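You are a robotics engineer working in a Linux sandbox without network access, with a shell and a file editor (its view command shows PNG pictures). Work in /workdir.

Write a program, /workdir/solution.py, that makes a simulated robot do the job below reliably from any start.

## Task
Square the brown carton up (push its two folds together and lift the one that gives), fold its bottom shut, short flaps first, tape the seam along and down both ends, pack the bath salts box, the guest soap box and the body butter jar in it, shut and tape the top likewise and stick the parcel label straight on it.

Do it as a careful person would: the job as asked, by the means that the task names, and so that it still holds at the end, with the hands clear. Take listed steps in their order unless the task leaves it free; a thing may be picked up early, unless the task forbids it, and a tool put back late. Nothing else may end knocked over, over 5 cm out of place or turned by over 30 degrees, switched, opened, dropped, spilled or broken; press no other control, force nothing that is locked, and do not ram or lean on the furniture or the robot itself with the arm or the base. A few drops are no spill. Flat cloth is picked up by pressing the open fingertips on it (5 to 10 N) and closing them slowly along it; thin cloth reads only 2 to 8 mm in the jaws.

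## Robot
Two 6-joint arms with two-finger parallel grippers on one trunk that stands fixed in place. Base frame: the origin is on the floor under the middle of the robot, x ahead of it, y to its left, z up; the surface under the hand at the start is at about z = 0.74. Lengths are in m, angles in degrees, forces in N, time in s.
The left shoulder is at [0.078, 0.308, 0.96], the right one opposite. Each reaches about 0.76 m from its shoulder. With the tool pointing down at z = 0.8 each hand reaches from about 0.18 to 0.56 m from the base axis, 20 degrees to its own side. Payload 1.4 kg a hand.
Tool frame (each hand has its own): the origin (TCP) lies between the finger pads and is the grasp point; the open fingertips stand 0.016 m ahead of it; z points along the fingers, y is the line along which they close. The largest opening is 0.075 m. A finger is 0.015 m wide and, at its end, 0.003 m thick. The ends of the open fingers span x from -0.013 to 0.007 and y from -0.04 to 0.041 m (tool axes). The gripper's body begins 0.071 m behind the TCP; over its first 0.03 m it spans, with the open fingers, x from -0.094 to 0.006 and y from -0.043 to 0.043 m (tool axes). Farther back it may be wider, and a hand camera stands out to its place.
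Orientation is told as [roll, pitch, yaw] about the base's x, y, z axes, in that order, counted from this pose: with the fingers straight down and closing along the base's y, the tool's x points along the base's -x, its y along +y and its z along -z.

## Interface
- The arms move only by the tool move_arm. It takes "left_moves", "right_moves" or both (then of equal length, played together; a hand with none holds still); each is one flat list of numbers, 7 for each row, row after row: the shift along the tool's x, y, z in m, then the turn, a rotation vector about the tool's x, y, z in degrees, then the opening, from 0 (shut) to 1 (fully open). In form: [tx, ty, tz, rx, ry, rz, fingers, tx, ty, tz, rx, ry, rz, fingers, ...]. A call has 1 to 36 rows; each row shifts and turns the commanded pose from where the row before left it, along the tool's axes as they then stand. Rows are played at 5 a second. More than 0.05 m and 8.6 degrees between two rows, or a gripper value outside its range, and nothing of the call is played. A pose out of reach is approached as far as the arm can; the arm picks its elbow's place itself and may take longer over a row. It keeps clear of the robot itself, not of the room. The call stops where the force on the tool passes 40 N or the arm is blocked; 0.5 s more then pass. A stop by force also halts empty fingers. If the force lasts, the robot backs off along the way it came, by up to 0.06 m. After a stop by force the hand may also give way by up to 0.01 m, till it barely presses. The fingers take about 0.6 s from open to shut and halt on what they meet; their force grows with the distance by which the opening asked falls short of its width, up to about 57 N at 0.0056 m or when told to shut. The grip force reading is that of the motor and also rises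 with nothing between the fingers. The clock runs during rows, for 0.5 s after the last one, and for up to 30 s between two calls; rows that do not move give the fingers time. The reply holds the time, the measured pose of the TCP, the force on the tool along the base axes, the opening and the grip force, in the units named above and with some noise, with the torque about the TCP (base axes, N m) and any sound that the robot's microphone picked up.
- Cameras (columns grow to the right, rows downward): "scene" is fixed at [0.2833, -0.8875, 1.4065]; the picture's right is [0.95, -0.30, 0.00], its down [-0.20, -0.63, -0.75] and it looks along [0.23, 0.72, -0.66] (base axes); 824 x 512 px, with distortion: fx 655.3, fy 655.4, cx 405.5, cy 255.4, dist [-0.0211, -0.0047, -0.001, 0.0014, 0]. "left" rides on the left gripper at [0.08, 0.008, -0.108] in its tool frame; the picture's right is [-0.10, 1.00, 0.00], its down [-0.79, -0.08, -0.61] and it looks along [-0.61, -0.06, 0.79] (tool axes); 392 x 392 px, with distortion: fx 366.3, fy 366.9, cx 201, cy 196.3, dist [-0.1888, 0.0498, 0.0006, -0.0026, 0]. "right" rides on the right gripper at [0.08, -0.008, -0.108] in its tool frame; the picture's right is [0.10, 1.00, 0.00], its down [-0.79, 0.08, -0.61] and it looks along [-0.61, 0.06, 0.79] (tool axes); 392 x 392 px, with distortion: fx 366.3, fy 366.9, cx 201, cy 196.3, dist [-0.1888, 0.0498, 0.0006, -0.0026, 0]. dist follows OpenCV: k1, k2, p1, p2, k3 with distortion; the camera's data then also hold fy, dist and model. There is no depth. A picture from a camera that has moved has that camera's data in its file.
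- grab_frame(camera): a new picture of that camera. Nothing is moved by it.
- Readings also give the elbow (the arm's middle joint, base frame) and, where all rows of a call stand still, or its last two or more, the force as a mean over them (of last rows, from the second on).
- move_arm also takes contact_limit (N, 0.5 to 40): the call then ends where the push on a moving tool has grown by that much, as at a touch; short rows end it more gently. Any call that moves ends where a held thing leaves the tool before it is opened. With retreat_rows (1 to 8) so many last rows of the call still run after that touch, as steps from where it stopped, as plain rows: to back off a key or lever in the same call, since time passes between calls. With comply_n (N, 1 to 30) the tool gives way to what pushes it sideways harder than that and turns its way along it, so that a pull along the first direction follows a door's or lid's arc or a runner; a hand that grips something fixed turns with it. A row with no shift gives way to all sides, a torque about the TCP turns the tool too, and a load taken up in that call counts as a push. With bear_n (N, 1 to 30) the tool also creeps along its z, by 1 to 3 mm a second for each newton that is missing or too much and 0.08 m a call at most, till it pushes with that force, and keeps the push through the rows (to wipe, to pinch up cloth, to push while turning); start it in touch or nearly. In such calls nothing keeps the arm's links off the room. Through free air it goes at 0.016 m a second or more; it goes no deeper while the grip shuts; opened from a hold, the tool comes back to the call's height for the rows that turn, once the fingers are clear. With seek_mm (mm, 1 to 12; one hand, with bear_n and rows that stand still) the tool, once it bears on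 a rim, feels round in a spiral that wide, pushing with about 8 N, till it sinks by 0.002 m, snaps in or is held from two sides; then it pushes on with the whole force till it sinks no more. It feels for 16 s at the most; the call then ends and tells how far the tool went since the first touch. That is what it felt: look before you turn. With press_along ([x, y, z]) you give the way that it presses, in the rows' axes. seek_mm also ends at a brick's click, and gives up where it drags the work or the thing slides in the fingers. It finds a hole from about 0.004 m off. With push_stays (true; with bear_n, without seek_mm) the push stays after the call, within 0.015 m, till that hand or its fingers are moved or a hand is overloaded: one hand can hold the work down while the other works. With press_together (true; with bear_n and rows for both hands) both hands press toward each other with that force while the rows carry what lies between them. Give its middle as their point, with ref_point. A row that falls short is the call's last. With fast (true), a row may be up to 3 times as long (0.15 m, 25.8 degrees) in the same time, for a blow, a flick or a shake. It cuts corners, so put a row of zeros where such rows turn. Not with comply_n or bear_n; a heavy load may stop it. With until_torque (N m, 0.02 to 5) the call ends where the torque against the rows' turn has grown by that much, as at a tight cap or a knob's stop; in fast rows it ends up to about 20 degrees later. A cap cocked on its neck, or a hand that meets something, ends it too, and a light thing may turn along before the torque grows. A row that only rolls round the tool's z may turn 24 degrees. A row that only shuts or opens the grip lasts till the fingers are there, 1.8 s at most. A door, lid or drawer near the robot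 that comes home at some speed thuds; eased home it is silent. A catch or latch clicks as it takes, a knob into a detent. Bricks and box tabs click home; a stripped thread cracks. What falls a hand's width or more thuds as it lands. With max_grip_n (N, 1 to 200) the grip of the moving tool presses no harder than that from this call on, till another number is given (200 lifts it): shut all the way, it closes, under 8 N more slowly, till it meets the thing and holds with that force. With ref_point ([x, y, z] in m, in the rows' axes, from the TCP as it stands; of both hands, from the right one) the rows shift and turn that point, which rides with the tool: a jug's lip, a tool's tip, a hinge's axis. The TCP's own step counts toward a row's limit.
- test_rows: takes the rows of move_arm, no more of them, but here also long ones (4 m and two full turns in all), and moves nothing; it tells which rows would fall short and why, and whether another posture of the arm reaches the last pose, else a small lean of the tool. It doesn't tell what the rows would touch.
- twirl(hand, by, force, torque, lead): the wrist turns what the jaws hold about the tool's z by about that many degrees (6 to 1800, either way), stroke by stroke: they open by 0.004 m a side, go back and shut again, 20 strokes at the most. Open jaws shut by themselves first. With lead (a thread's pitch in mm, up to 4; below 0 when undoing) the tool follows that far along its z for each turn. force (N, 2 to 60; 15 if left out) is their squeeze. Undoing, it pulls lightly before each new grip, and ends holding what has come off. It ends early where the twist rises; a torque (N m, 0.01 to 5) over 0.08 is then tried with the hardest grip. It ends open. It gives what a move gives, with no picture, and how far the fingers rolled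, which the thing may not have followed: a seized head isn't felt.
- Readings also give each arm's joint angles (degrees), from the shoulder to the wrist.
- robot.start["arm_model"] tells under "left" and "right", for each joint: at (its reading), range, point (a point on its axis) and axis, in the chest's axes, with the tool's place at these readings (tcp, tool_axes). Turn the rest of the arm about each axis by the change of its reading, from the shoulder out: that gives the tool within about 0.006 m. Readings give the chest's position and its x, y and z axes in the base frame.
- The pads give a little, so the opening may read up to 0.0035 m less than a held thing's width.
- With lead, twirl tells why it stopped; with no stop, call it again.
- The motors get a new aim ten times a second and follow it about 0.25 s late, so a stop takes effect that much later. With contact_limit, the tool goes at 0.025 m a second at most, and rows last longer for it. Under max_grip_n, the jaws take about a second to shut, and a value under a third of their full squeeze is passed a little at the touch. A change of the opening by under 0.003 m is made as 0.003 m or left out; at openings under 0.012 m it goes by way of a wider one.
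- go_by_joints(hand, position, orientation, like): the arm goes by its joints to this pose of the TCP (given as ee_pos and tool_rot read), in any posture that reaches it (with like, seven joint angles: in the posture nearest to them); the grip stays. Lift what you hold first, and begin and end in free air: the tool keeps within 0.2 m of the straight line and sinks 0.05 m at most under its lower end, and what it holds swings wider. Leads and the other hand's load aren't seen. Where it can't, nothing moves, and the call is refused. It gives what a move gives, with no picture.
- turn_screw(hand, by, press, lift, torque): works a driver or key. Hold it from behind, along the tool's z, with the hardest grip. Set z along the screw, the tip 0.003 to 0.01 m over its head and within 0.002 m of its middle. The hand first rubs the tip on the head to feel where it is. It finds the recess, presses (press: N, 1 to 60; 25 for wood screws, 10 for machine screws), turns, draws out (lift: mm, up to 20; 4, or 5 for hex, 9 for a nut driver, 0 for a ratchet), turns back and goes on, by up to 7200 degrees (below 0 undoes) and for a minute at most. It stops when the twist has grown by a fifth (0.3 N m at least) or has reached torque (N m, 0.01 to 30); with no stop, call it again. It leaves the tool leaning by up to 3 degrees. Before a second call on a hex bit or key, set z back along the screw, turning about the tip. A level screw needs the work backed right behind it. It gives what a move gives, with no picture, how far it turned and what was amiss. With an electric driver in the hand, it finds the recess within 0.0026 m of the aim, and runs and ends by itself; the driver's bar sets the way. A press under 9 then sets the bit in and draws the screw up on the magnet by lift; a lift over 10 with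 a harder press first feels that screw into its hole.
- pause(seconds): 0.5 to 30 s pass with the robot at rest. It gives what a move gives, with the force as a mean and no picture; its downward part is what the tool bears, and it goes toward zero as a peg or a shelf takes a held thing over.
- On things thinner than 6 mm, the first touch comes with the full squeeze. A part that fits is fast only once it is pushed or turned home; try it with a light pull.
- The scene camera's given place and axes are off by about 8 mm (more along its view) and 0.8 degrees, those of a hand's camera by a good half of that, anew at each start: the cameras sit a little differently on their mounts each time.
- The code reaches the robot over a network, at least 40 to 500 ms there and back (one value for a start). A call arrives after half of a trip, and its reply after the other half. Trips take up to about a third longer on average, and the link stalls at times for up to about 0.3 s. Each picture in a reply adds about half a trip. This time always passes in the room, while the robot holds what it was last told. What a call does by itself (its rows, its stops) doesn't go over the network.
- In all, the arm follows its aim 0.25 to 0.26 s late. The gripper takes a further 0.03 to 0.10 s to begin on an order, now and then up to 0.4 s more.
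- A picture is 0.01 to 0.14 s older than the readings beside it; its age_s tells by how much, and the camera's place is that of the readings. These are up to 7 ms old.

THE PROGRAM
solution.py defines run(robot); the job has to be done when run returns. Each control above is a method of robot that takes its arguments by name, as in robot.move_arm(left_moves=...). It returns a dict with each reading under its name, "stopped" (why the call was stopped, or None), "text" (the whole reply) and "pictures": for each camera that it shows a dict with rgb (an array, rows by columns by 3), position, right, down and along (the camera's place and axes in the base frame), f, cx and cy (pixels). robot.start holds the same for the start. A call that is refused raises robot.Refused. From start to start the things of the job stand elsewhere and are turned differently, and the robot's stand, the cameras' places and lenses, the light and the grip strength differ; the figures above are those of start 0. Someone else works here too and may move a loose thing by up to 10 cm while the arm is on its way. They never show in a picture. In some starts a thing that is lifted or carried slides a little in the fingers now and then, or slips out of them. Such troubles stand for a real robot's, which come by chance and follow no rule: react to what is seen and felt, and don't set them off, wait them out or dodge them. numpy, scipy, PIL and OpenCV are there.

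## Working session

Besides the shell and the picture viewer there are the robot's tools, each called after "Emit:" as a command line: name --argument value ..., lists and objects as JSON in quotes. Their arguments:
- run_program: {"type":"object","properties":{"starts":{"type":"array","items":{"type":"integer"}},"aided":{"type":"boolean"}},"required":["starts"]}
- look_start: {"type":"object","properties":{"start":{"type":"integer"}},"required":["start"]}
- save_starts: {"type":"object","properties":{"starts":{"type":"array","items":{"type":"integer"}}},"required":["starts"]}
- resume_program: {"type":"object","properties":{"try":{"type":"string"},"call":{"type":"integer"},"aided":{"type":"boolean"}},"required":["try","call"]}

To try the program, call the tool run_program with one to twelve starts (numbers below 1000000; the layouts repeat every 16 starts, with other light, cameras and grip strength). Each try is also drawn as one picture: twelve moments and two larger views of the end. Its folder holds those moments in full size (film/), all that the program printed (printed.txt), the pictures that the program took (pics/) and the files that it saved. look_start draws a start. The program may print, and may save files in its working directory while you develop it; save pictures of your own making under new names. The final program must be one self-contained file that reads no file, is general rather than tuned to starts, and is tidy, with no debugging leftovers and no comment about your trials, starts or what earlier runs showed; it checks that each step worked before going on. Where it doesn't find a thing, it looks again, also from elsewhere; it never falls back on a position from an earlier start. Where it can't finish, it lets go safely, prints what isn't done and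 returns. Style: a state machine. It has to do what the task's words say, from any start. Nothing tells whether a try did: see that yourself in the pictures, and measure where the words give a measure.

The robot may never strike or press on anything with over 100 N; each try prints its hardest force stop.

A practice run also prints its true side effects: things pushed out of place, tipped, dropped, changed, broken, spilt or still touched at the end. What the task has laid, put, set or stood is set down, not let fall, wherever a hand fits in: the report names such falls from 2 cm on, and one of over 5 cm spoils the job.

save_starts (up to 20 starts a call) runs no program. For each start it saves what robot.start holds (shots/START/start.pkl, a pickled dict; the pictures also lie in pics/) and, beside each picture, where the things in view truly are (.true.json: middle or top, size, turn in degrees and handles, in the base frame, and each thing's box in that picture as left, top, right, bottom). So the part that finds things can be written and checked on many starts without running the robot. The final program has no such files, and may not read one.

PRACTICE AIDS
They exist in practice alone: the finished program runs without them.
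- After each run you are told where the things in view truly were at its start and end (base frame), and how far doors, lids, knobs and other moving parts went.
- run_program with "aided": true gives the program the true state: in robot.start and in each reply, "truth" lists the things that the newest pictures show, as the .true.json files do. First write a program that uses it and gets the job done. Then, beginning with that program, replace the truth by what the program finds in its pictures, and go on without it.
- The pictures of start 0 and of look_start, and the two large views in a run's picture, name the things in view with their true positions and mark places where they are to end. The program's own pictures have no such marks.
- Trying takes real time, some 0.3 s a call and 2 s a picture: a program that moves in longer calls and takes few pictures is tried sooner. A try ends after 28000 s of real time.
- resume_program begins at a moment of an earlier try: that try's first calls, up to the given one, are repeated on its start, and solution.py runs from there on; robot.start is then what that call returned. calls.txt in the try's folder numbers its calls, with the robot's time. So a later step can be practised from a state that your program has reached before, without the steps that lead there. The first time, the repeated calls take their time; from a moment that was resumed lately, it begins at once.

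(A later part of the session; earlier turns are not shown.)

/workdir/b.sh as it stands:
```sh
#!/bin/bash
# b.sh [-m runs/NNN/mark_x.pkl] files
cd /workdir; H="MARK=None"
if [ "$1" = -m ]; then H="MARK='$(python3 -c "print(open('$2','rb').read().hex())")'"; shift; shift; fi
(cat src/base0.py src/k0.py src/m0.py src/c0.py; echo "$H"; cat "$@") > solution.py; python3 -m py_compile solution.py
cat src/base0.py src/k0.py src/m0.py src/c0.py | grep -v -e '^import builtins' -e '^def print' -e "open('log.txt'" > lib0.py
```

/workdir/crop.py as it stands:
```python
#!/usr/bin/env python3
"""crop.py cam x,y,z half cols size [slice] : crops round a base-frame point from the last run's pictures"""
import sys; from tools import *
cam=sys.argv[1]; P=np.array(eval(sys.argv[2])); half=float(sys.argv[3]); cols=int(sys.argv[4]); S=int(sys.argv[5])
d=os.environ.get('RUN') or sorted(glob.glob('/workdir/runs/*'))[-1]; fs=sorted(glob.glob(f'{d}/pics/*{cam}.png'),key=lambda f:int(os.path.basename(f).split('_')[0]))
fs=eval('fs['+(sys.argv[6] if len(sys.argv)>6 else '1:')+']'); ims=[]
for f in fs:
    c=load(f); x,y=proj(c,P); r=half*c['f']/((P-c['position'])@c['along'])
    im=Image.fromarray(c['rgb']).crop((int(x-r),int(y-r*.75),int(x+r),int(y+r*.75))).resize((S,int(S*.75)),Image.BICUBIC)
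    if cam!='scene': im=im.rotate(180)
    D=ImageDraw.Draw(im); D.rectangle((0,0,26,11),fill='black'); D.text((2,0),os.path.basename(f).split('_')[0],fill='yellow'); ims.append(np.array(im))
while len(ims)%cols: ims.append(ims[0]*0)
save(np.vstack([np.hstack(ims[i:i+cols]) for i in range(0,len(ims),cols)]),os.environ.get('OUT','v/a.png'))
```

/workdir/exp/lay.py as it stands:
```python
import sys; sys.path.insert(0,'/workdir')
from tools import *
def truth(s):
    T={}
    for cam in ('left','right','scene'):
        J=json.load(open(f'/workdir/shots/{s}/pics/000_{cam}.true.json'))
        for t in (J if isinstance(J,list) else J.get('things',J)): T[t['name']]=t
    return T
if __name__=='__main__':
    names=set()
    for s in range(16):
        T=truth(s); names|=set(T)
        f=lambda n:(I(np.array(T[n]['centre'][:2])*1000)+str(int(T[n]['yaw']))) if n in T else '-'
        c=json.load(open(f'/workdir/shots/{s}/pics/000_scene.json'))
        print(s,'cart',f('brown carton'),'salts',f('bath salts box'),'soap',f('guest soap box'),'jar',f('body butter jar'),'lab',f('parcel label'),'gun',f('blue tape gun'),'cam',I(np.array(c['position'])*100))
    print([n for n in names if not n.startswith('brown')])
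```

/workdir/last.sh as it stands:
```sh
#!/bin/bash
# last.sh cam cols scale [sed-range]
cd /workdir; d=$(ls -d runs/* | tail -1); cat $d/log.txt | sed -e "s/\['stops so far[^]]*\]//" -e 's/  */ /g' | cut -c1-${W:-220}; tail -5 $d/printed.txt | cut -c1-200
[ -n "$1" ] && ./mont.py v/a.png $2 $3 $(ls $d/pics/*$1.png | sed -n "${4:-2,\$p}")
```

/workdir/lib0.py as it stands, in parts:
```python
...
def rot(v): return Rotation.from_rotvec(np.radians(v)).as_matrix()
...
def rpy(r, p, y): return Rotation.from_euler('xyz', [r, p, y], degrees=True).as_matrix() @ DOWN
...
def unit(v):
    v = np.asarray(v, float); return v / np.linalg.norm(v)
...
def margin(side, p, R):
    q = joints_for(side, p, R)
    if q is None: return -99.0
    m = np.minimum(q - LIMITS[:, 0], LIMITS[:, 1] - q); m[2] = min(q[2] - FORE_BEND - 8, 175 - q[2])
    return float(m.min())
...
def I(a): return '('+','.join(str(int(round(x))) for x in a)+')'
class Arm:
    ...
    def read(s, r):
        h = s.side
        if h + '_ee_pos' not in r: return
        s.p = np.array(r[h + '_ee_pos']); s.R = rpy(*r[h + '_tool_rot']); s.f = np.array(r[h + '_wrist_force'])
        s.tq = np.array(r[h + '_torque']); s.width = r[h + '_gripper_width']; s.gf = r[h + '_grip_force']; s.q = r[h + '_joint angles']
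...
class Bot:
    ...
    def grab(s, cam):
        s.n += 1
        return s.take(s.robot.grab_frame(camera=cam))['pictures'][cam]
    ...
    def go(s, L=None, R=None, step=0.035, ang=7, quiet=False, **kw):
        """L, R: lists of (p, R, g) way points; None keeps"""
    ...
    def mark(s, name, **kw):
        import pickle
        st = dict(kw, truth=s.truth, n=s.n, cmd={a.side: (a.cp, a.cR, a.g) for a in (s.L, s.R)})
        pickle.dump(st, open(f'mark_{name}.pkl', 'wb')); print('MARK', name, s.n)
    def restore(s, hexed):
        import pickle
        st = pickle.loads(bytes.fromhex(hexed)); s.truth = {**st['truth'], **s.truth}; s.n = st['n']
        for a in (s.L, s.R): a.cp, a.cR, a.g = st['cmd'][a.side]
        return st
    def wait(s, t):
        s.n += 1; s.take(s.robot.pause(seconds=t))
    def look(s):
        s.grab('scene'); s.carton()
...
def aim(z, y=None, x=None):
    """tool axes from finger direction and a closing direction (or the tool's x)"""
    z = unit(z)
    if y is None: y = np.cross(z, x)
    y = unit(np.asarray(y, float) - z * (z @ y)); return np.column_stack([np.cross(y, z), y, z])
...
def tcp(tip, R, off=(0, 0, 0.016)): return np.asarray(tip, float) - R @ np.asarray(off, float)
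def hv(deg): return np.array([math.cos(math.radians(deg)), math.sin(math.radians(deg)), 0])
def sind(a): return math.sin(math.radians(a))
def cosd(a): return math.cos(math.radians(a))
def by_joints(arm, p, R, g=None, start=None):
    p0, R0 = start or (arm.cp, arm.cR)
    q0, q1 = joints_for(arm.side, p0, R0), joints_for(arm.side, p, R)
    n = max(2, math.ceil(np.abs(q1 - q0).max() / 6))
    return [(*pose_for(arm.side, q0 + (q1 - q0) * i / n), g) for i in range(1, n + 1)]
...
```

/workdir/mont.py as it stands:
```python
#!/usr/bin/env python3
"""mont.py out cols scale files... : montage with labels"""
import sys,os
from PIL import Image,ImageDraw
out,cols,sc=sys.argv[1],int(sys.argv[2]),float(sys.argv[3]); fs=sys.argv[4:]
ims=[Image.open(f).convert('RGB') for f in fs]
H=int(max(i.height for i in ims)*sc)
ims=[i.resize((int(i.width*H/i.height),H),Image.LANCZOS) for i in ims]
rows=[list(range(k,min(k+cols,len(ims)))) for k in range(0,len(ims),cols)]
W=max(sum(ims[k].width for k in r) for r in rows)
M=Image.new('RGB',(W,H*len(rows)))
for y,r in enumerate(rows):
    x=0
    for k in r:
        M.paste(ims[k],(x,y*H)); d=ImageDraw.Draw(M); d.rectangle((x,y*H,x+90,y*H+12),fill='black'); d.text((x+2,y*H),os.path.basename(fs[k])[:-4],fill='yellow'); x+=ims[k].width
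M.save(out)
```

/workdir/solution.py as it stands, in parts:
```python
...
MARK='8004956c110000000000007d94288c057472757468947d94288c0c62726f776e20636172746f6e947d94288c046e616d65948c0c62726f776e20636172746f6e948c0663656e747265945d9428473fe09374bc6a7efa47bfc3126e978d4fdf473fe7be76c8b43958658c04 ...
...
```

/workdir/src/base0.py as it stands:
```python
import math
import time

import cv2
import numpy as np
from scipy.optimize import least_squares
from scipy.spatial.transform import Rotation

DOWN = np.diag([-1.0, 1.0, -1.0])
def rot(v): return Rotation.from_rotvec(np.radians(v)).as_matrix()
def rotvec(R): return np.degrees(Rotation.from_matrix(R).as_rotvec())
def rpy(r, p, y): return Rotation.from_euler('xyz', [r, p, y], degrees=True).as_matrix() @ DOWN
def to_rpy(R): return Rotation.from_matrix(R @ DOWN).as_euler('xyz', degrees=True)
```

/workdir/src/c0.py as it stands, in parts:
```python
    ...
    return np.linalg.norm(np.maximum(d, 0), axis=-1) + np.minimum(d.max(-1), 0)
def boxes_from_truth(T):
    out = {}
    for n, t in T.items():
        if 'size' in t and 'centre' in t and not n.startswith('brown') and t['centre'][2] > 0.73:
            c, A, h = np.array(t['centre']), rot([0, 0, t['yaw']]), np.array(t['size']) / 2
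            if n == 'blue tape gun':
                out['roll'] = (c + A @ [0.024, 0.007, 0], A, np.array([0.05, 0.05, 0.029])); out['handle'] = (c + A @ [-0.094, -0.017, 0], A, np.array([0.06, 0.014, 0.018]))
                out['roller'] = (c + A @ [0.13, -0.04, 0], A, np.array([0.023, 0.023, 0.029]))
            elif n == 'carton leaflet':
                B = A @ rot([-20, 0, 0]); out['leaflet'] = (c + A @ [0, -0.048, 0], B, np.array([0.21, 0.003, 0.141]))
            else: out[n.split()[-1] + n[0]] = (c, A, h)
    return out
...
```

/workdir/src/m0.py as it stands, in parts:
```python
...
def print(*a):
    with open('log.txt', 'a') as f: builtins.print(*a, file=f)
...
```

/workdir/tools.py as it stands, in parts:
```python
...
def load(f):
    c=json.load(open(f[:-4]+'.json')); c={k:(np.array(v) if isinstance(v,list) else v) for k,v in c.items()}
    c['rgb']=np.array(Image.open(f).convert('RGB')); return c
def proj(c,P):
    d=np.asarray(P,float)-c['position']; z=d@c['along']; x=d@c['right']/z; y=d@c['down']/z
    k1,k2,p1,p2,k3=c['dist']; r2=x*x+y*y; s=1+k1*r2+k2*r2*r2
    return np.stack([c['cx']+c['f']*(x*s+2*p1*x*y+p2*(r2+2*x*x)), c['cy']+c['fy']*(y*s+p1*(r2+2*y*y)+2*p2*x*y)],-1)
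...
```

View /workdir/v/a.png

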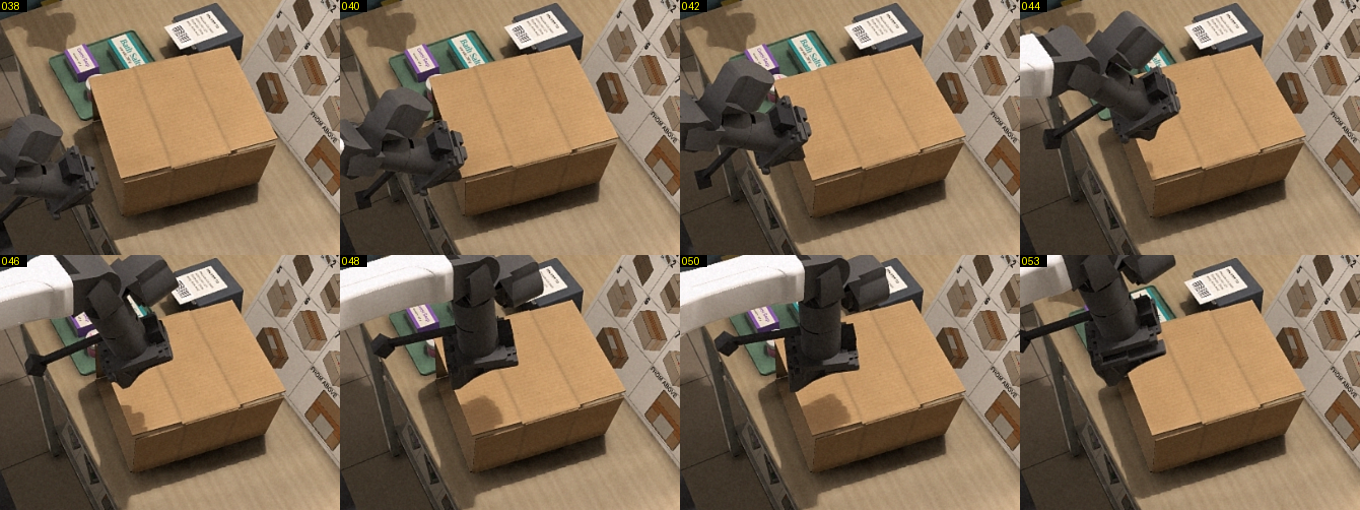

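```bash
cd /workdir && python3 exp/lay.py | cut -c1-170; ./mont.py v/a.png 2 0.9 shots/{0,3,6,9}/pics/000_scene.png
```

```text
0 cart (499,-241)-100 salts (547,49)-89 soap (452,89)-89 jar (454,-8)-89 lab (674,67)-96 gun - cam (28,-89,141)
1 cart (507,-204)-85 salts (540,50)-90 soap (445,92)-90 jar (445,-5)-90 lab (683,56)-88 gun - cam (47,-78,157)
2 cart (509,-158)-108 salts (540,100)-90 soap (445,142)-90 jar (445,45)-90 lab (655,108)-97 gun - cam (33,80,192)
3 cart (460,-155)-90 salts (473,73)-156 soap (473,177)-156 jar (384,138)-156 lab (634,70)-90 gun - cam (6,44,166)
4 cart (441,-114)-81 salts (490,150)-90 soap (395,192)-90 jar (395,95)-90 lab (612,140)-99 gun (459,-489)-1 cam (7,42,167)
5 cart (511,-173)-94 salts (540,100)-90 soap (445,142)-90 jar (445,45)-90 lab (684,70)-90 gun - cam (14,-89,182)
6 cart (374,-185)-92 salts (440,97)-87 soap (343,133)-87 jar (349,36)-87 lab (562,106)-91 gun - cam (3,-89,177)
7 cart (410,-155)-90 salts (416,141)-5 soap (366,50)-5 jar (463,42)-5 lab (584,70)-90 gun - cam (26,-76,145)
8 cart (489,-187)-89 salts (554,103)-86 soap (457,139)-86 jar (463,42)-86 lab (664,54)-90 gun - cam (22,-70,153)
9 cart (407,-266)-83 salts (490,0)-90 soap (395,42)-90 jar (395,-55)-90 lab (618,6)-109 gun - cam (-12,-65,145)
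10 cart (408,-124)-81 salts (490,150)-90 soap (395,192)-90 jar (395,95)-90 lab (630,137)-90 gun - cam (15,-55,161)
11 cart (496,-181)-87 salts (504,71)-165 soap (520,173)-165 jar (426,149)-165 lab (678,88)-78 gun - cam (15,53,162)
12 cart (433,-267)-82 salts (490,0)-90 soap (395,42)-90 jar (395,-55)-90 lab (601,-24)-92 gun - cam (-29,54,184)
13 cart (538,-282)-82 salts (559,-7)-87 soap (462,31)-87 jar (466,-66)-87 lab (676,-39)-87 gun - cam (22,-89,141)
14 cart (510,-205)-90 salts (540,50)-90 soap (445,92)-90 jar - lab (684,20)-90 gun (541,-620)0 cam (2,48,157)
15 cart (510,-205)-90 salts (540,50)-90 soap (445,92)-90 jar (445,-5)-90 lab (684,20)-90 gun - cam (22,-83,137)
['toiletries tray', 'body butter jar', 'carton leaflet', 'teal parts tray', 'blue tape gun', 'bath salts box', 'parcel label', 'guest soap box']
```

View /workdir/v/a.png

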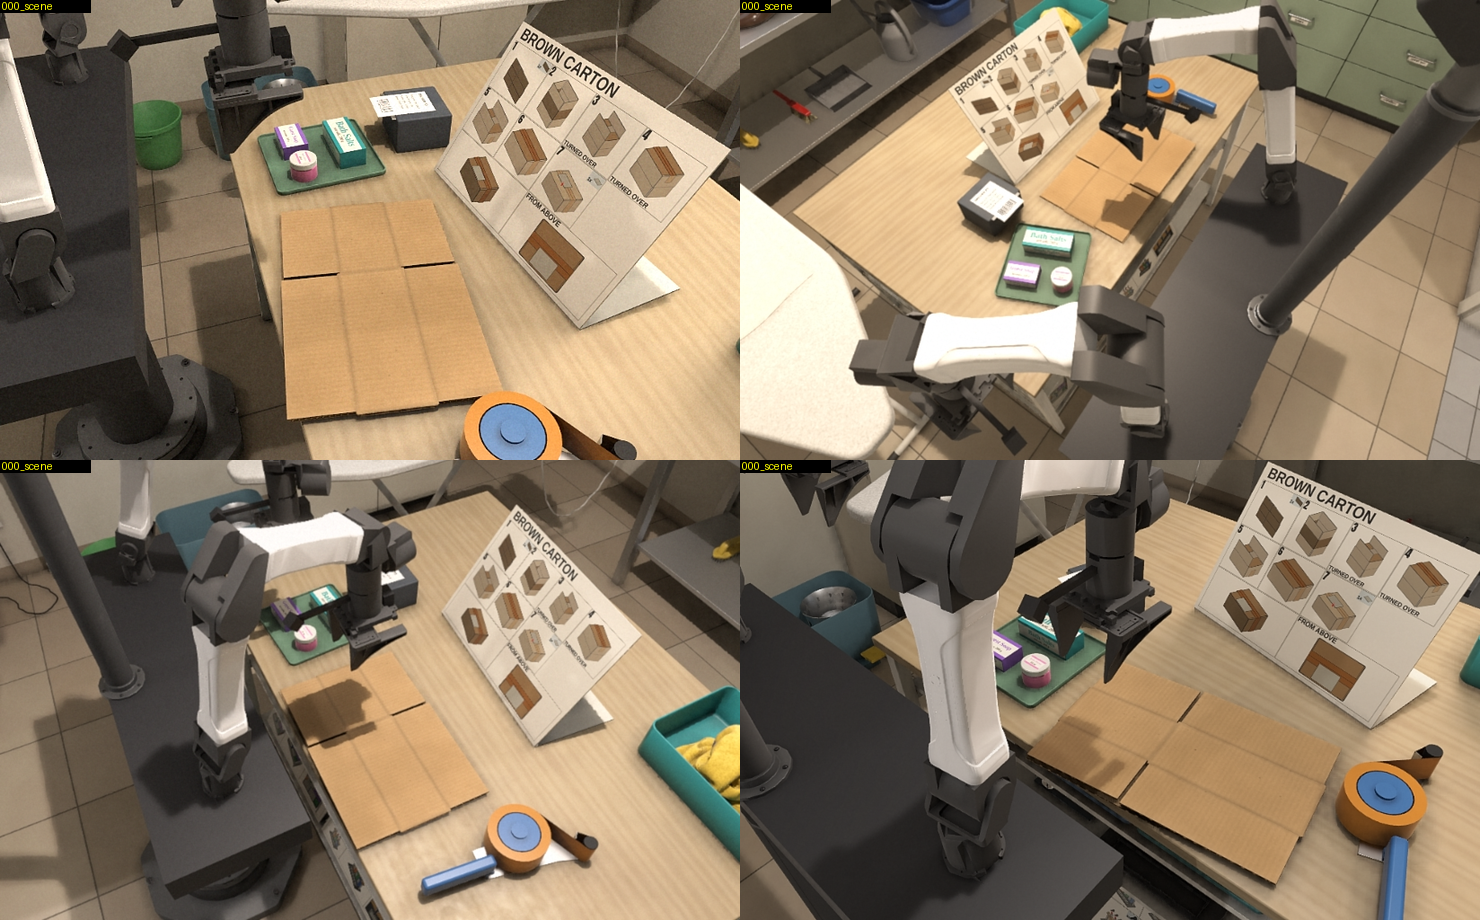

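```bash
cd /workdir && cat >> tools.py <<'E'
def tri(obs):
    cams=[(load(f),np.array(p,float)) for f,p in obs]
    r=least_squares(lambda P:np.concatenate([proj(c,P)-p for c,p in cams]),[0.3,0,0.8]); return r.x,np.abs(r.fun).max()
E
python3 - <<'E'
from tools import *
S=lambda s:f'shots/{s}/pics/000_scene.png'
print(tri([(S(0),(148,387)),(S(6),(346,403)),(S(9),(424,441)),(S(3),(577,159))]))
print(tri([(S(0),(190,413)),(S(6),(340,432)),(S(9),(418,482))]))
E
cat start0/*.txt 2>/dev/null | head -5; python3 - <<'E'
import pickle
d=pickle.load(open('/workdir/shots/0/start.pkl','rb')); print(d.keys()); print(d['text'][:1500])
E
```

```text
(array([ 0.1591, -0.431 ,  0.8756]), np.float64(10.775364737852101))
(array([ 0.1699, -0.4134,  0.7773]), np.float64(22.109185421034454))
dict_keys(['stopped', 'text', 'time', 'left_ee_pos', 'left_tool_rot', 'left_wrist_force', 'left_torque', 'left_gripper_width', 'left_grip_force', 'left_joint angles', 'left_elbow', 'right_ee_pos', 'right_tool_rot', 'right_wrist_force', 'right_torque', 'right_gripper_width', 'right_grip_force', 'right_joint angles', 'right_elbow', 'chest position', 'chest axes', 'pictures', 'arm_model'])
time: 0.0
left_ee_pos: [0.2882, 0.4139, 0.9575]
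left_tool_rot: [0.2, 0.7, 0.5]
left_wrist_force: [0.7, 0.5, -0.1]
left_torque: [0.02, 0.02, -0.04]
left_gripper_width: 0.075
left_grip_force: 0.0
left_joint angles: [-22.5, 5.8, 0.0, 103.7, 71.0, 90.4, -22.0]
left_elbow: [0.1028, 0.3181, 1.2231]
right_ee_pos: [0.315, -0.2411, 1.0146]
right_tool_rot: [-0.3, -0.4, 0.5]
right_wrist_force: [-0.9, -0.2, -1.1]
right_torque: [0.0, -0.04, -0.01]
right_gripper_width: 0.075
right_grip_force: 0.1
right_joint angles: [11.4, 7.2, 0.0, 89.0, 83.5, 90.4, 10.9]
right_elbow: [0.1121, -0.2891, 1.2219]
chest position: [0.0, -0.0002, 0.9601]
chest axes: [[1.0, 0.0004, 0.0], [-0.0004, 1.0, 0.0], [0.0, 0.0, 1.0]]
```

```bash
cd /workdir
sed -i "s/^def boxes_from_truth(T):\n    out = {}/X/" src/c0.py && python3 - <<'E'
s=open('/workdir/src/c0.py').read()
s=s.replace("def boxes_from_truth(T):\n    out = {}","def boxes_from_truth(T):\n    out = {'BODY': (np.array([0, 0, 0.8]), np.eye(3), np.array([0.18, 0.44, 0.095]))}")
open('/workdir/src/c0.py','w').write(s)
E
cat > exp/flip.py <<'E'
def max_pitch(P,u,v,want):
    p=want
    while p>0 and margin('right',P,aim(v*cosd(p)-Z*sind(p),x=u))<3: p-=1
    return p
def turn_pinch(b,flap='back bottom',xc=0.46,yc=-0.27):
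    T=b.truth; t=T[f'brown carton {flap} flap']; v=unit((np.array(t['pivot'])-t['centre'])*[1,1,0]); u=np.cross(v,Z)
    H=np.array(t['pivot']); p0=14
    d=v*cosd(p0)-Z*sind(p0); R=aim(d,x=u); P=H-0.062*v+0.004*Z
    while margin('right',P-0.05*v,R)<2: p0+=1; d=v*cosd(p0)-Z*sind(p0); R=aim(d,x=u)
    print('p0',p0)
    b.go(R=[(b.R.cp+0.03*Z-0.05*v,None,0.8)],quiet=True)
    b.go(R=by_joints(b.R,P-0.06*v+0.08*Z,R)+[(P-0.05*v,R)]); b.grab('right')
    b.go(R=(P,),step=0.015); b.grab('right')
    b.go(R=[(None,None,0)]*2); print(b.R.gf); b.look()
    b.mark('pinched')
    F0=H+0.186*v; F0[2]=0.74; v1=np.array([1.,0,0]); u1=np.array([0,-1.,0]); F1=np.array([xc-0.085,yc,0.74])
    for tilt in (15,30,45,58,68,78,90):
        k=min(1,tilt/58); vv=unit(v+(v1-v)*k); uu=np.cross(vv,Z); F=F0+(F1-F0)*k
        ax=vv*cosd(tilt)-Z*sind(tilt); n=vv*sind(tilt)+Z*cosd(tilt)
        lead=max(0,min(25,100-tilt)); 
        for _ in range(3):
            P=F-0.186*ax+0.17*n-0.062*(vv*cosd(tilt+lead)-Z*sind(tilt+lead))
            lead=max_pitch(P,uu,vv,tilt+max(0,min(25,100-tilt)))-tilt
        b.go(R=(P,aim(vv*cosd(tilt+lead)-Z*sind(tilt+lead),x=uu)),step=0.02); b.look(); print('    ',tilt,lead,b.R.tq,I(np.array(b.truth['brown carton back wall']['centre'])*1000))
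    b.mark('stood')
    b.go(R=[(None,None,0.5)]*2); b.go(R=(b.R.cp+0.05*Z-0.03*v1,rot(15*u1)@b.R.cR)); b.look()
    b.mark('free')
E
cat > exp/t5.py <<'E'
def run(robot):
    b=Bot(robot); b.restore(MARK); b.look()
    turn_pinch(b)
E
./b.sh -m runs/021_start5/mark_square.pkl exp/flip.py exp/t5.py
```

```text
(no output)
```

Emit:
resume_program --try "runs/021_start5" --call 20 --aided true

```text
start 5: the program ran to its end; ended at 58 s after 26 calls; force stops 0; side effects: none; picture: runs/034_start5/film.png
truly, at the start (base frame, m): brown carton middle [0.511, -0.173, 0.742], turned -94.0 degrees; bath salts box middle [0.54, 0.1, 0.763], turned -90.0 degrees; brown carton inside top [0.466, -0.17, 0.828], turned -94.0 degrees; guest soap box middle [0.445, 0.142, 0.759], turned -90.0 degrees; body butter jar middle [0.445, 0.045, 0.764], turned -90.0 degrees; parcel label middle [0.684, 0.07, 0.815], turned -90.0 degrees; brown carton left bottom flap middle [0.424, -0.132, 0.749], turned to 0.0 degrees (shut 90.0, open 0.0); brown carton front bottom flap middle [0.417, -0.166, 0.742], turned to 0.0 degrees (shut 90.0, open 0.0); brown carton back bottom flap middle [0.406, -0.336, 0.752], turned to 0.0 degrees (shut 90.0, open 0.0); brown carton left wall middle [0.513, -0.138, 0.749], turned to 2.0 degrees (shut 90.0, open 0.0); brown carton right bottom flap middle [0.408, -0.371, 0.745], turned to -0.0 degrees (shut 90.0, open 0.0); brown carton back wall middle [0.5, -0.342, 0.752], turned to 178.0 degrees (shut 90.0, open 0.0); brown carton right wall middle [0.497, -0.377, 0.745], turned to 2.0 degrees (shut 90.0, open 0.0); brown carton left top flap middle [0.603, -0.144, 0.749], turned to 0.0 degrees (shut 90.0, open 0.0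); brown carton front top flap middle [0.605, -0.179, 0.742], turned to 0.0 degrees (shut 90.0, open 0.0); toiletries tray middle [0.49, 0.1, 0.745], turned -90.0 degrees
truly, at the end (base frame, m): brown carton middle [0.367, -0.22, 0.876], turned -89.0 degrees; bath salts box middle [0.54, 0.1, 0.763], turned -90.0 degrees; brown carton inside top [0.454, -0.219, 0.921], turned -89.0 degrees; guest soap box middle [0.445, 0.142, 0.759], turned -90.0 degrees; body butter jar middle [0.446, 0.051, 0.764], turned -90.0 degrees; parcel label middle [0.684, 0.07, 0.815], turned -90.0 degrees; brown carton back bottom flap middle [0.534, -0.264, 0.97], turned to 1.2 degrees (shut 90.0, open 0.0); brown carton right bottom flap middle [0.452, -0.365, 0.966], turned to -1.3 degrees (shut 90.0, open 0.0); brown carton front bottom flap middle [0.368, -0.22, 0.97], turned to 1.1 degrees (shut 90.0, open 0.0); brown carton back wall middle [0.535, -0.264, 0.876], turned to 106.1 degrees (shut 90.0, open 0.0); brown carton left bottom flap middle [0.449, -0.121, 0.966], turned to 1.3 degrees (shut 90.0, open 0.0); brown carton right wall middle [0.453, -0.364, 0.876], turned to 73.9 degrees (shut 90.0, open 0.0); toiletries tray middle [0.49, 0.1, 0.745], turned -90.0 degrees; brown carton left wall middle [0.449, -0.12, 0.876], turned to 73.9 degrees (shut 90.0, open 0.0); brown carton back top flap middle [0.535, -0.264, 0.783], turned to 0.2 degrees (shut 90.0, open 0.0); brown carton right top flap middle [0.452, -0.364, 0.787], turned to -0.5 degrees (shut 90.0, open 0.0)
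truly, parts that move: brown carton left bottom flap turns from 90 (shut) to 0 (open) degrees: 0 at the start, 0 to 1.3 on the way, 1.3 at the end; brown carton front bottom flap turns from 90 (shut) to 0 (open) degrees: 0 at the start, 0 to 1.2 on the way, 1.1 at the end; brown carton back bottom flap turns from 90 (shut) to 0 (open) degrees: 0 at the start, -9.4 to 12.8 on the way, 1.2 at the end; brown carton left wall turns from 90 (shut) to 0 (open) degrees: 2 at the start, 2 to 77 on the way, 73.9 at the end; brown carton right bottom flap turns from 90 (shut) to 0 (open) degrees: -0 at the start, -1.3 to 0.1 on the way, -1.3 at the end; brown carton back wall turns from 90 (shut) to 0 (open) degrees: 178 at the start, 103 to 178 on the way, 106.1 at the end; brown carton right wall turns from 90 (shut) to 0 (open) degrees: 2 at the start, 2 to 77 on the way, 73.9 at the end; brown carton left top flap turns from 90 (shut) to 0 (open) degrees: 0 at the start, 0 to 1.3 on the way, 0.7 at the end
```

```bash
cd /workdir && ./last.sh; ./crop.py scene 0.48,-0.2,0.88 0.3 4 340 -8:
```

```text
 carton (518,-149,742) -100.0 0 btf=-1 bw=103 fbf=1 lbf=1 ltf=1 lw=77 rw=77
p0 14
#23 t42.0 R p(365,-177,974) e(1,2,-4) eR(1,1,0) f(0,0,3) w60 
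#24 t43.7 R p(349,-160,913) e(-2,-3,-2) eR(-1,1,-1) f(-2,1,2) w60 
#26 t45.2 R p(399,-170,912) e(-1,-3,-3) eR(0,0,-1) f(-2,-1,3) w60 
#28 t46.7 R p(400,-169,916) e(0,-3,1) eR(0,0,-1) f(-1,0,0) w3 
57.6
 carton (518,-145,743) -101.0 1 bbf=-9 btf=-1 bw=105 fbf=1 lbf=1 ltf=1 lw=75 rw=75
MARK pinched 29
#30 t48.3 R p(401,-202,999) e(8,1,6) eR(0,-4,-1) f(1,-1,-3) w3 
 carton (439,-137,798) -97.0 26 bbf=-8 btf=-1 bw=112 fbf=1 ftf=3 lbf=1 ltf=1 lw=68 rw=68
 15 25 [-0.13 -0.28 0.05] (501,-210,942)
#32 t49.6 R p(401,-232,1036) e(7,0,5) eR(0,-3,-1) f(-3,-2,-2) w3 
 carton (370,-161,838) -95.0 46 bbf=-4 btf=-1 bw=111 fbf=1 ftf=3 lbf=1 ltf=1 lw=69 rw=69
 30 25 [-0.01 -0.22 -0.06] (480,-233,951)
#34 t50.9 R p(408,-256,1051) e(5,-1,1) eR(0,-2,-1) f(-5,-1,-6) w3 
 carton (311,-202,867) -92.0 63 bbf=-3 btf=-1 bw=106 fbf=1 ftf=3 lbf=1 ltf=1 lw=74 rw=74
 45 25 [-0.04 -0.1 -0.08] (458,-254,943)
#36 t52.0 R p(417,-271,1050) e(5,-1,0) eR(0,-1,-1) f(-6,-1,-5) w3 
 carton (281,-222,889) -89.0 76 bbf=-3 btf=-1 bw=106 fbf=1 ftf=3 lbf=1 ltf=1 lw=74 rw=74
 58 24 [-0.04 -0.09 -0.07] (444,-267,931)
#38 t53.3 R p(451,-269,1037) e(-2,1,-1) eR(0,0,0) f(-7,-1,-5) w3 
 carton (316,-221,877) -89.0 76 bbf=-3 btf=-1 bw=106 fbf=1 ftf=3 lbf=1 ltf=1 lw=74 rw=74
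 68 13 [-0.07 0. -0.07] (479,-264,918)
#40 t54.5 R p(490,-268,1018) e(-3,2,0) eR(0,0,-1) f(-8,-1,-5) w3 
 carton (345,-221,875) -89.0 82 bbf=3 btf=-1 bw=106 fbf=1 ftf=3 lbf=1 ltf=1 lw=74 rw=74
 78 3 [-0.11 0.07 -0.08] (512,-263,898)
#42 t56.0 R p(534,-269,994) e(-1,1,7) eR(0,-1,-1) f(-9,1,9) w3 
 carton (381,-220,877) -89.0 91 bbf=13 btf=10 bw=106 fbf=1 ftf=3 lbf=1 ltf=1 lw=74 rbf=-1 rw=74
 90 -9 [ 0.31 0.26 -0.08] (549,-264,875)
MARK stood 43
#44 t57.2 R p(537,-269,987) e(2,1,0) eR(0,0,-1) f(-10,0,-4) w38 
#45 t58.4 R p(500,-270,1032) e(-5,1,-5) eR(0,2,0) f(5,0,3) w38 
 carton (367,-220,876) -89.0 90 bbf=1 bw=106 fbf=1 ftf=3 lbf=1 ltf=1 lw=74 rbf=-1 rw=74
MARK free 46
```

View /workdir/v/a.png

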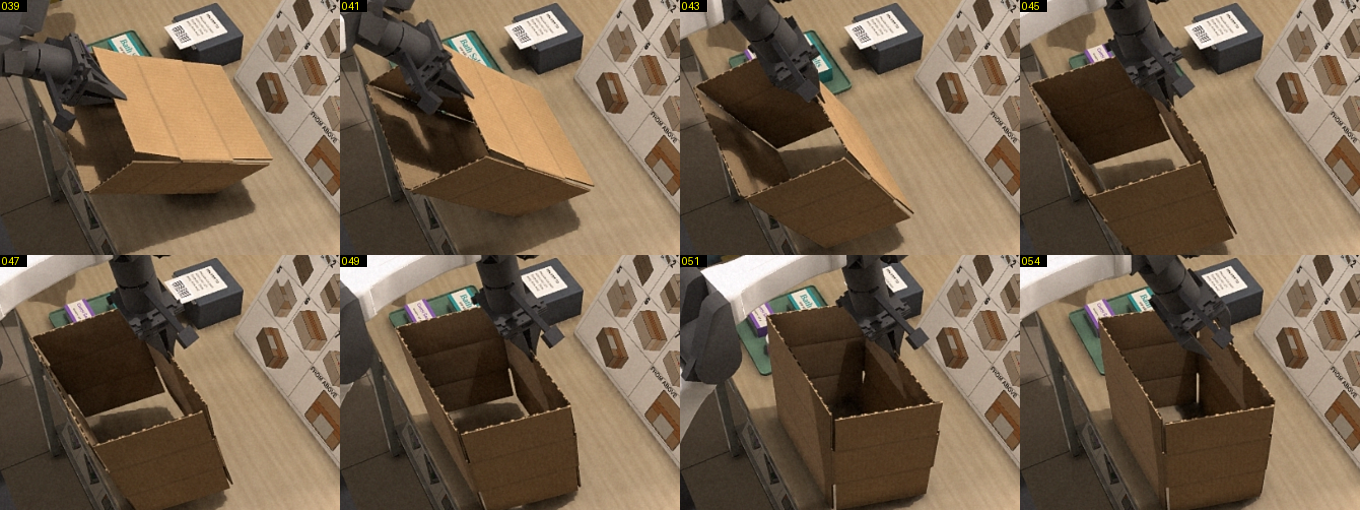

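```bash
cd /workdir
cat > exp/fold.py <<'E'
def frame(b):
    """middle of the standing carton on the table, u (to the right), v (away), w (along the short walls)"""
    T=b.truth; c=T['brown carton']; u=hv(c['yaw']); s=1
    if u[1]>0: u=-u; s=-1
    v=np.cross(Z,u); a=T['brown carton left wall']['now']
    f=np.array(c['centre']); k=np.array(T['brown carton back wall']['centre'])
    sg=np.sign((k-f)@v); w=s*u*cosd(a)+sg*v*sind(a)
    m=f+0.085*w; top=f[2]+0.0505; m[2]=top
    return m,u,v,w*sg
def fold_short(b,over=135,hold=0):
    m,u,v,w=frame(b); print('frame',I(m*1000),u,w)
    t=np.cross(w,Z)
    def pose(s,a,r=0.06,lean=38):
        R=aim(-Z*cosd(lean)-s*t*sind(lean),x=s*t)
        tip=m+s*0.12*u+r*(Z*cosd(a)-s*t*sind(a))+0.003*(s*t*cosd(a)+Z*sind(a))
        return (tcp(tip,R),R,0)
    def both(a,**k): return pose(-1,a,**k),pose(1,a,**k)
    l,r=both(-25,r=0.07)
    b.go(L=by_joints(b.L,l[0]+0.06*Z,l[1],0)+[l],quiet=True)
    b.go(R=[(b.R.cp+0.03*Z,None,0)],quiet=True)
    b.go(R=by_joints(b.R,r[0]+0.04*Z,r[1],0)+[r],quiet=True); b.look()
    for A in ((0,15,30),(45,60),(75,90),(105,120,over)):
        W=[both(a) for a in A]
        b.go(L=[x[0] for x in W],R=[x[1] for x in W],step=0.01); b.look()
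    if hold: b.wait(hold)
    W=[both(a,r=0.06) for a in (110,80,50,20)]
    b.go(L=[x[0] for x in W],R=[x[1] for x in W],step=0.02,quiet=True); b.look()
    b.mark('short')
E
cat > exp/t6.py <<'E'
def run(robot):
    b=Bot(robot); b.restore(MARK); b.look()
    fold_short(b)
E
./b.sh -m runs/034_start5/mark_free.pkl exp/fold.py exp/t6.py
```

```text
(no output)
```

Emit:
resume_program --try "runs/034_start5" --call 46 --aided true

```text
start 5: the program crashed; ended at 59 s after 1 calls; force stops 0; side effects: none; picture: runs/035_start5/film.png
truly, at the start (base frame, m): brown carton middle [0.511, -0.173, 0.742], turned -94.0 degrees; bath salts box middle [0.54, 0.1, 0.763], turned -90.0 degrees; brown carton inside top [0.466, -0.17, 0.828], turned -94.0 degrees; guest soap box middle [0.445, 0.142, 0.759], turned -90.0 degrees; body butter jar middle [0.445, 0.045, 0.764], turned -90.0 degrees; parcel label middle [0.684, 0.07, 0.815], turned -90.0 degrees; brown carton left bottom flap middle [0.424, -0.132, 0.749], turned to 0.0 degrees (shut 90.0, open 0.0); brown carton front bottom flap middle [0.417, -0.166, 0.742], turned to 0.0 degrees (shut 90.0, open 0.0); brown carton back bottom flap middle [0.406, -0.336, 0.752], turned to 0.0 degrees (shut 90.0, open 0.0); brown carton left wall middle [0.513, -0.138, 0.749], turned to 2.0 degrees (shut 90.0, open 0.0); brown carton right bottom flap middle [0.408, -0.371, 0.745], turned to -0.0 degrees (shut 90.0, open 0.0); brown carton back wall middle [0.5, -0.342, 0.752], turned to 178.0 degrees (shut 90.0, open 0.0); brown carton right wall middle [0.497, -0.377, 0.745], turned to 2.0 degrees (shut 90.0, open 0.0); brown carton left top flap middle [0.603, -0.144, 0.749], turned to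 0.0 degrees (shut 90.0, open 0.0); brown carton front top flap middle [0.605, -0.179, 0.742], turned to 0.0 degrees (shut 90.0, open 0.0); toiletries tray middle [0.49, 0.1, 0.745], turned -90.0 degrees
truly, at the end (base frame, m): brown carton middle [0.367, -0.22, 0.876], turned -89.0 degrees; bath salts box middle [0.54, 0.1, 0.763], turned -90.0 degrees; brown carton inside top [0.454, -0.219, 0.921], turned -89.0 degrees; guest soap box middle [0.445, 0.142, 0.759], turned -90.0 degrees; body butter jar middle [0.446, 0.051, 0.764], turned -90.0 degrees; parcel label middle [0.684, 0.07, 0.815], turned -90.0 degrees; brown carton back bottom flap middle [0.534, -0.264, 0.97], turned to 1.2 degrees (shut 90.0, open 0.0); brown carton right bottom flap middle [0.452, -0.365, 0.966], turned to -1.3 degrees (shut 90.0, open 0.0); brown carton front bottom flap middle [0.368, -0.22, 0.97], turned to 1.1 degrees (shut 90.0, open 0.0); brown carton back wall middle [0.535, -0.264, 0.876], turned to 106.1 degrees (shut 90.0, open 0.0); brown carton left bottom flap middle [0.449, -0.121, 0.966], turned to 1.3 degrees (shut 90.0, open 0.0); brown carton right wall middle [0.453, -0.364, 0.876], turned to 73.9 degrees (shut 90.0, open 0.0); toiletries tray middle [0.49, 0.1, 0.745], turned -90.0 degrees; brown carton left wall middle [0.449, -0.12, 0.876], turned to 73.9 degrees (shut 90.0, open 0.0); brown carton back top flap middle [0.535, -0.264, 0.783], turned to 0.2 degrees (shut 90.0, open 0.0); brown carton right top flap middle [0.452, -0.364, 0.787], turned to -0.5 degrees (shut 90.0, open 0.0)
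truly, parts that move: brown carton left bottom flap turns from 90 (shut) to 0 (open) degrees: 0 at the start, 0 to 1.3 on the way, 1.3 at the end; brown carton front bottom flap turns from 90 (shut) to 0 (open) degrees: 0 at the start, 0 to 1.2 on the way, 1.1 at the end; brown carton back bottom flap turns from 90 (shut) to 0 (open) degrees: 0 at the start, -9.4 to 12.8 on the way, 1.2 at the end; brown carton left wall turns from 90 (shut) to 0 (open) degrees: 2 at the start, 2 to 77 on the way, 73.9 at the end; brown carton right bottom flap turns from 90 (shut) to 0 (open) degrees: -0 at the start, -1.3 to 0.1 on the way, -1.3 at the end; brown carton back wall turns from 90 (shut) to 0 (open) degrees: 178 at the start, 103 to 178 on the way, 106.1 at the end; brown carton right wall turns from 90 (shut) to 0 (open) degrees: 2 at the start, 2 to 77 on the way, 73.9 at the end; brown carton left top flap turns from 90 (shut) to 0 (open) degrees: 0 at the start, 0 to 1.3 on the way, 0.7 at the end
Traceback (most recent call last):
  File "solution.py", line 240, in run
    fold_short(b)
    ~~~~~~~~~~^^^
  File "solution.py", line 228, in fold_short
    b.go(L=by_joints(b.L,l[0]+0.06*Z,l[1],0)+[l],quiet=True)
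           ~~~~~~~~~^^^^^^^^^^^^^^^^^^^^^^^^
  File "solution.py", line 154, in by_joints
    n = max(2, math.ceil(np.abs(q1 - q0).max() / 6))
                                ~~~^~~~
TypeError: unsupported operand type(s) for -: 'NoneType' and 'float'
```

```bash
cd /workdir && ./last.sh; ./crop.py scene 0.45,-0.24,0.92 0.25 3 380 -6:
```

```text
 carton (367,-220,876) -89.0 90 bbf=1 bw=106 fbf=1 ftf=3 lbf=1 ltf=1 lw=74 rbf=-1 rw=74
frame (449,-242,926) [ 0.0175 -0.9998 0. ] [ 0.9655 -0.2605 0. ]
           ~~~~~~~~~^^^^^^^^^^^^^^^^^^^^^^^^
  File "solution.py", line 154, in by_joints
    n = max(2, math.ceil(np.abs(q1 - q0).max() / 6))
                                ~~~^~~~
TypeError: unsupported operand type(s) for -: 'NoneType' and 'float'
```

View /workdir/v/a.png

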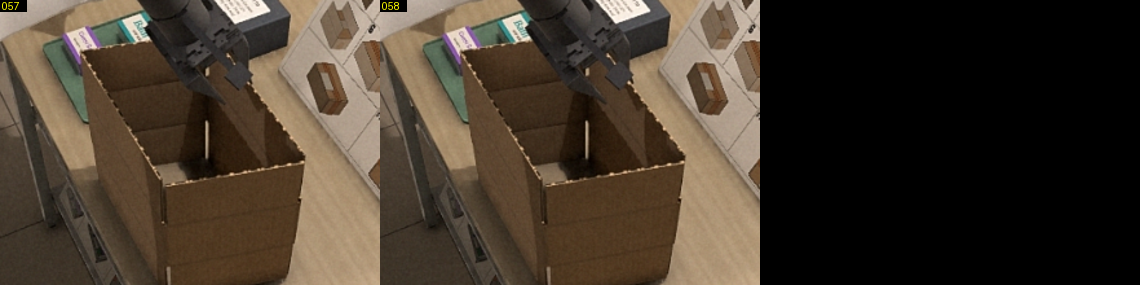

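```bash
cd /workdir && cat > dry.py <<'E'
#!/usr/bin/env python3
"""dry run of solution.py against a perfect robot with frozen truth"""
import runpy,pickle,os,sys,numpy as np
os.makedirs('/tmp/dry',exist_ok=True); os.chdir('/tmp/dry'); open('log.txt','w')
G=runpy.run_path('/workdir/solution.py')
class Rb:
    def __init__(s):
        s.start=pickle.load(open('/workdir/shots/5/start.pkl','rb')); s.t=0
        s.P={h:[np.array(s.start[h+'_ee_pos']),G['rpy'](*s.start[h+'_tool_rot'])] for h in('left','right')}
        if G['MARK']:
            m=pickle.loads(bytes.fromhex(G['MARK'])); s.P={h:list(m['cmd'][h][:2]) for h in s.P}
        else:
            sys.path.insert(0,'/workdir/exp'); import lay; s.start['truth']=list(lay.truth(int(sys.argv[1]) if len(sys.argv)>1 else 5).values())
    def r(s):
        r=dict(s.start,text='',time=round(s.t,1),stopped=None)
        for h,(p,R) in s.P.items(): r[h+'_ee_pos']=p; r[h+'_tool_rot']=G['to_rpy'](R)
        return r
    def move_arm(s,left_moves=None,right_moves=None,**k):
        for h,m in(('left',left_moves),('right',right_moves)):
            if m:
                for row in np.reshape(m,(-1,7)):
                    p,R=s.P[h]; s.P[h]=[p+R@row[:3],R@G['rot'](row[3:6])]
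        s.t+=len(left_moves or right_moves)/35+0.8
        return s.r()
    def grab_frame(s,camera): return s.r()
    def pause(s,seconds): return s.r()
try: G['run'](Rb())
finally:
    L=open('log.txt').read().split('\n')
    for i,l in enumerate(L):
        if '!!' in l: print(l,'| before',next((x[:5] for x in L[i:] if x.startswith(('#','MARK'))),''))
E
chmod +x dry.py; python3 - <<'E'
from lib0 import *
for z in (0.77,0.85,0.93,1.0,1.05):
    row=[]
    for r in (0.45,0.5,0.55,0.6,0.64,0.68,0.72):
        ok=[p for p in range(-30,170,2) if margin('right',np.array([0.06+r,-0.3,z]),rpy(0,p-90,0))>2]
        ok2=[p for p in range(-30,170,2) if margin('right',np.array([0.06+r,-0.3,z]),rpy(0,p-90,0)@rot([0,0,90]))>2]
        row.append((f'{r}:{min(ok)}..{max(ok)}' if ok else '-')+(f'/{max(ok2)}' if ok2 else ''))
    print(z,*row)
E
```

```text
0.77 0.45:16..98/106 0.5:12..86/96 0.55:6..74/84 0.6:-2..62/72 0.64:-8..52/62 0.68:-20..42/52 0.72:-20..28/38
0.85 0.45:8..94/100 0.5:4..82/92 0.55:0..70/80 0.6:-6..60/70 0.64:-12..50/60 0.68:-20..40/50 0.72:-30..28/38
0.93 0.45:0..86/92 0.5:-4..76/84 0.55:-8..64/74 0.6:-14..54/64 0.64:-18..44/54 0.68:-26..36/44 0.72:-30..24/34
1.0 0.45:-10..76/82 0.5:-12..68/76 0.55:-16..56/66 0.6:-20..46/56 0.64:-24..38/48 0.68:-30..30/38 0.72:-30..18/28
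1.05 0.45:-18..68/74 0.5:-18..60/70 0.55:-22..50/60 0.6:-26..40/50 0.64:-30..32/42 0.68:-30..24/34 0.72:-30..14/22
```

```bash
cd /workdir && cat >> src/m0.py <<'E'
def reachable(side, tips, R, off=(0, 0, 0.016), need=3):
    """R, raised about the arm's own lateral axis till all tips can be reached"""
    s = 1 if side == 'left' else -1
    lat = np.cross(Z, unit((np.mean(tips, 0) - [0.06, 0.3 * s, 0]) * [1, 1, 0]))
    for a in range(0, 60, 2):
        for Q in (rot(-a * lat) @ R, rot(a * lat) @ R):
            if min(margin(side, tcp(t, Q, off), Q) for t in tips) >= need: return Q
    print('  !! unreachable', side); return R
E
python3 - <<'E'
s=open('/workdir/exp/fold.py').read()
s=s.replace("""    def pose(s,a,r=0.06,lean=38):
        R=aim(-Z*cosd(lean)-s*t*sind(lean),x=s*t)
        tip=m+s*0.12*u+r*(Z*cosd(a)-s*t*sind(a))+0.003*(s*t*cosd(a)+Z*sind(a))
        return (tcp(tip,R),R,0)
""","""    def pose(s,a,r=0.06,lean=40):
        tip=m+s*0.12*u+(0.02*w if s<0 else 0)+r*(Z*cosd(a)-s*t*sind(a))+0.003*(s*t*cosd(a)+Z*sind(a))
        lean=40 if s<0 else 30
        R=reachable('left' if s<0 else 'right',[tip+0.01*Z],aim(-Z*cosd(lean)-s*t*sind(lean),x=s*t))
        return (tcp(tip,R),R,0)
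""").replace("b.go(L=by_joints(b.L,l[0]+0.06*Z,l[1],0)+[l],quiet=True)","b.go(L=by_joints(b.L,l[0]-0.06*u,l[1],0)+[l],quiet=True); print(I(l[1][:,2]*100),I(r[1][:,2]*100))").replace("r[0]+0.04*Z","r[0]+0.04*Z-0.02*v")
open('/workdir/exp/fold.py','w').write(s)
E
./b.sh -m runs/034_start5/mark_free.pkl exp/fold.py exp/t6.py; ./dry.py
```

```text
  !! margin right -1 | before #52 t
```

```bash
cd /workdir && cat /tmp/dry/log.txt | cut -c1-150 | head -12; sed -i 's/r\[0\]+0.04\*Z-0.02\*v/r[0]+0.03*Z-0.03*v/' exp/fold.py;  ./b.sh -m runs/034_start5/mark_free.pkl exp/fold.py exp/t6.py; ./dry.py
```

```text
   carton (367,-220,876) -89.0 90 bbf=1 bw=106 fbf=1 ftf=3 lbf=1 ltf=1 lw=74 rbf=-1 rw=74
frame (449,-242,926) [ 0.0175 -0.9998  0.    ] [ 0.9655 -0.2605  0.    ]
(-4,-74,-67) (25,45,-86)
  !! margin right -1
   carton (367,-220,876) -89.0 90 bbf=1 bw=106 fbf=1 ftf=3 lbf=1 ltf=1 lw=74 rbf=-1 rw=74
#52 t12.0 L p(460,-142,990) e(0,0,0) eR(0,0,0) f(0,0,0) w75 R p(456,-343,994) e(0,0,0) eR(0,0,0) f(0,0,-1) w75  ['']
   carton (367,-220,876) -89.0 90 bbf=1 bw=106 fbf=1 ftf=3 lbf=1 ltf=1 lw=74 rbf=-1 rw=74
#54 t13.6 L p(454,-164,969) e(0,0,0) eR(0,0,0) f(0,0,0) w75 R p(462,-321,973) e(0,0,0) eR(0,0,0) f(0,0,-1) w75  ['']
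   carton (367,-220,876) -89.0 90 bbf=1 bw=106 fbf=1 ftf=3 lbf=1 ltf=1 lw=74 rbf=-1 rw=74
#56 t15.2 L p(452,-173,940) e(0,0,0) eR(0,0,0) f(0,0,0) w75 R p(465,-312,943) e(0,0,0) eR(0,0,0) f(0,0,-1) w75  ['']
   carton (367,-220,876) -89.0 90 bbf=1 bw=106 fbf=1 ftf=3 lbf=1 ltf=1 lw=74 rbf=-1 rw=74
#58 t17.2 L p(456,-159,897) e(0,0,0) eR(0,0,0) f(0,0,0) w75 R p(461,-327,900) e(0,0,0) eR(0,0,0) f(0,0,-1) w75  ['']
```

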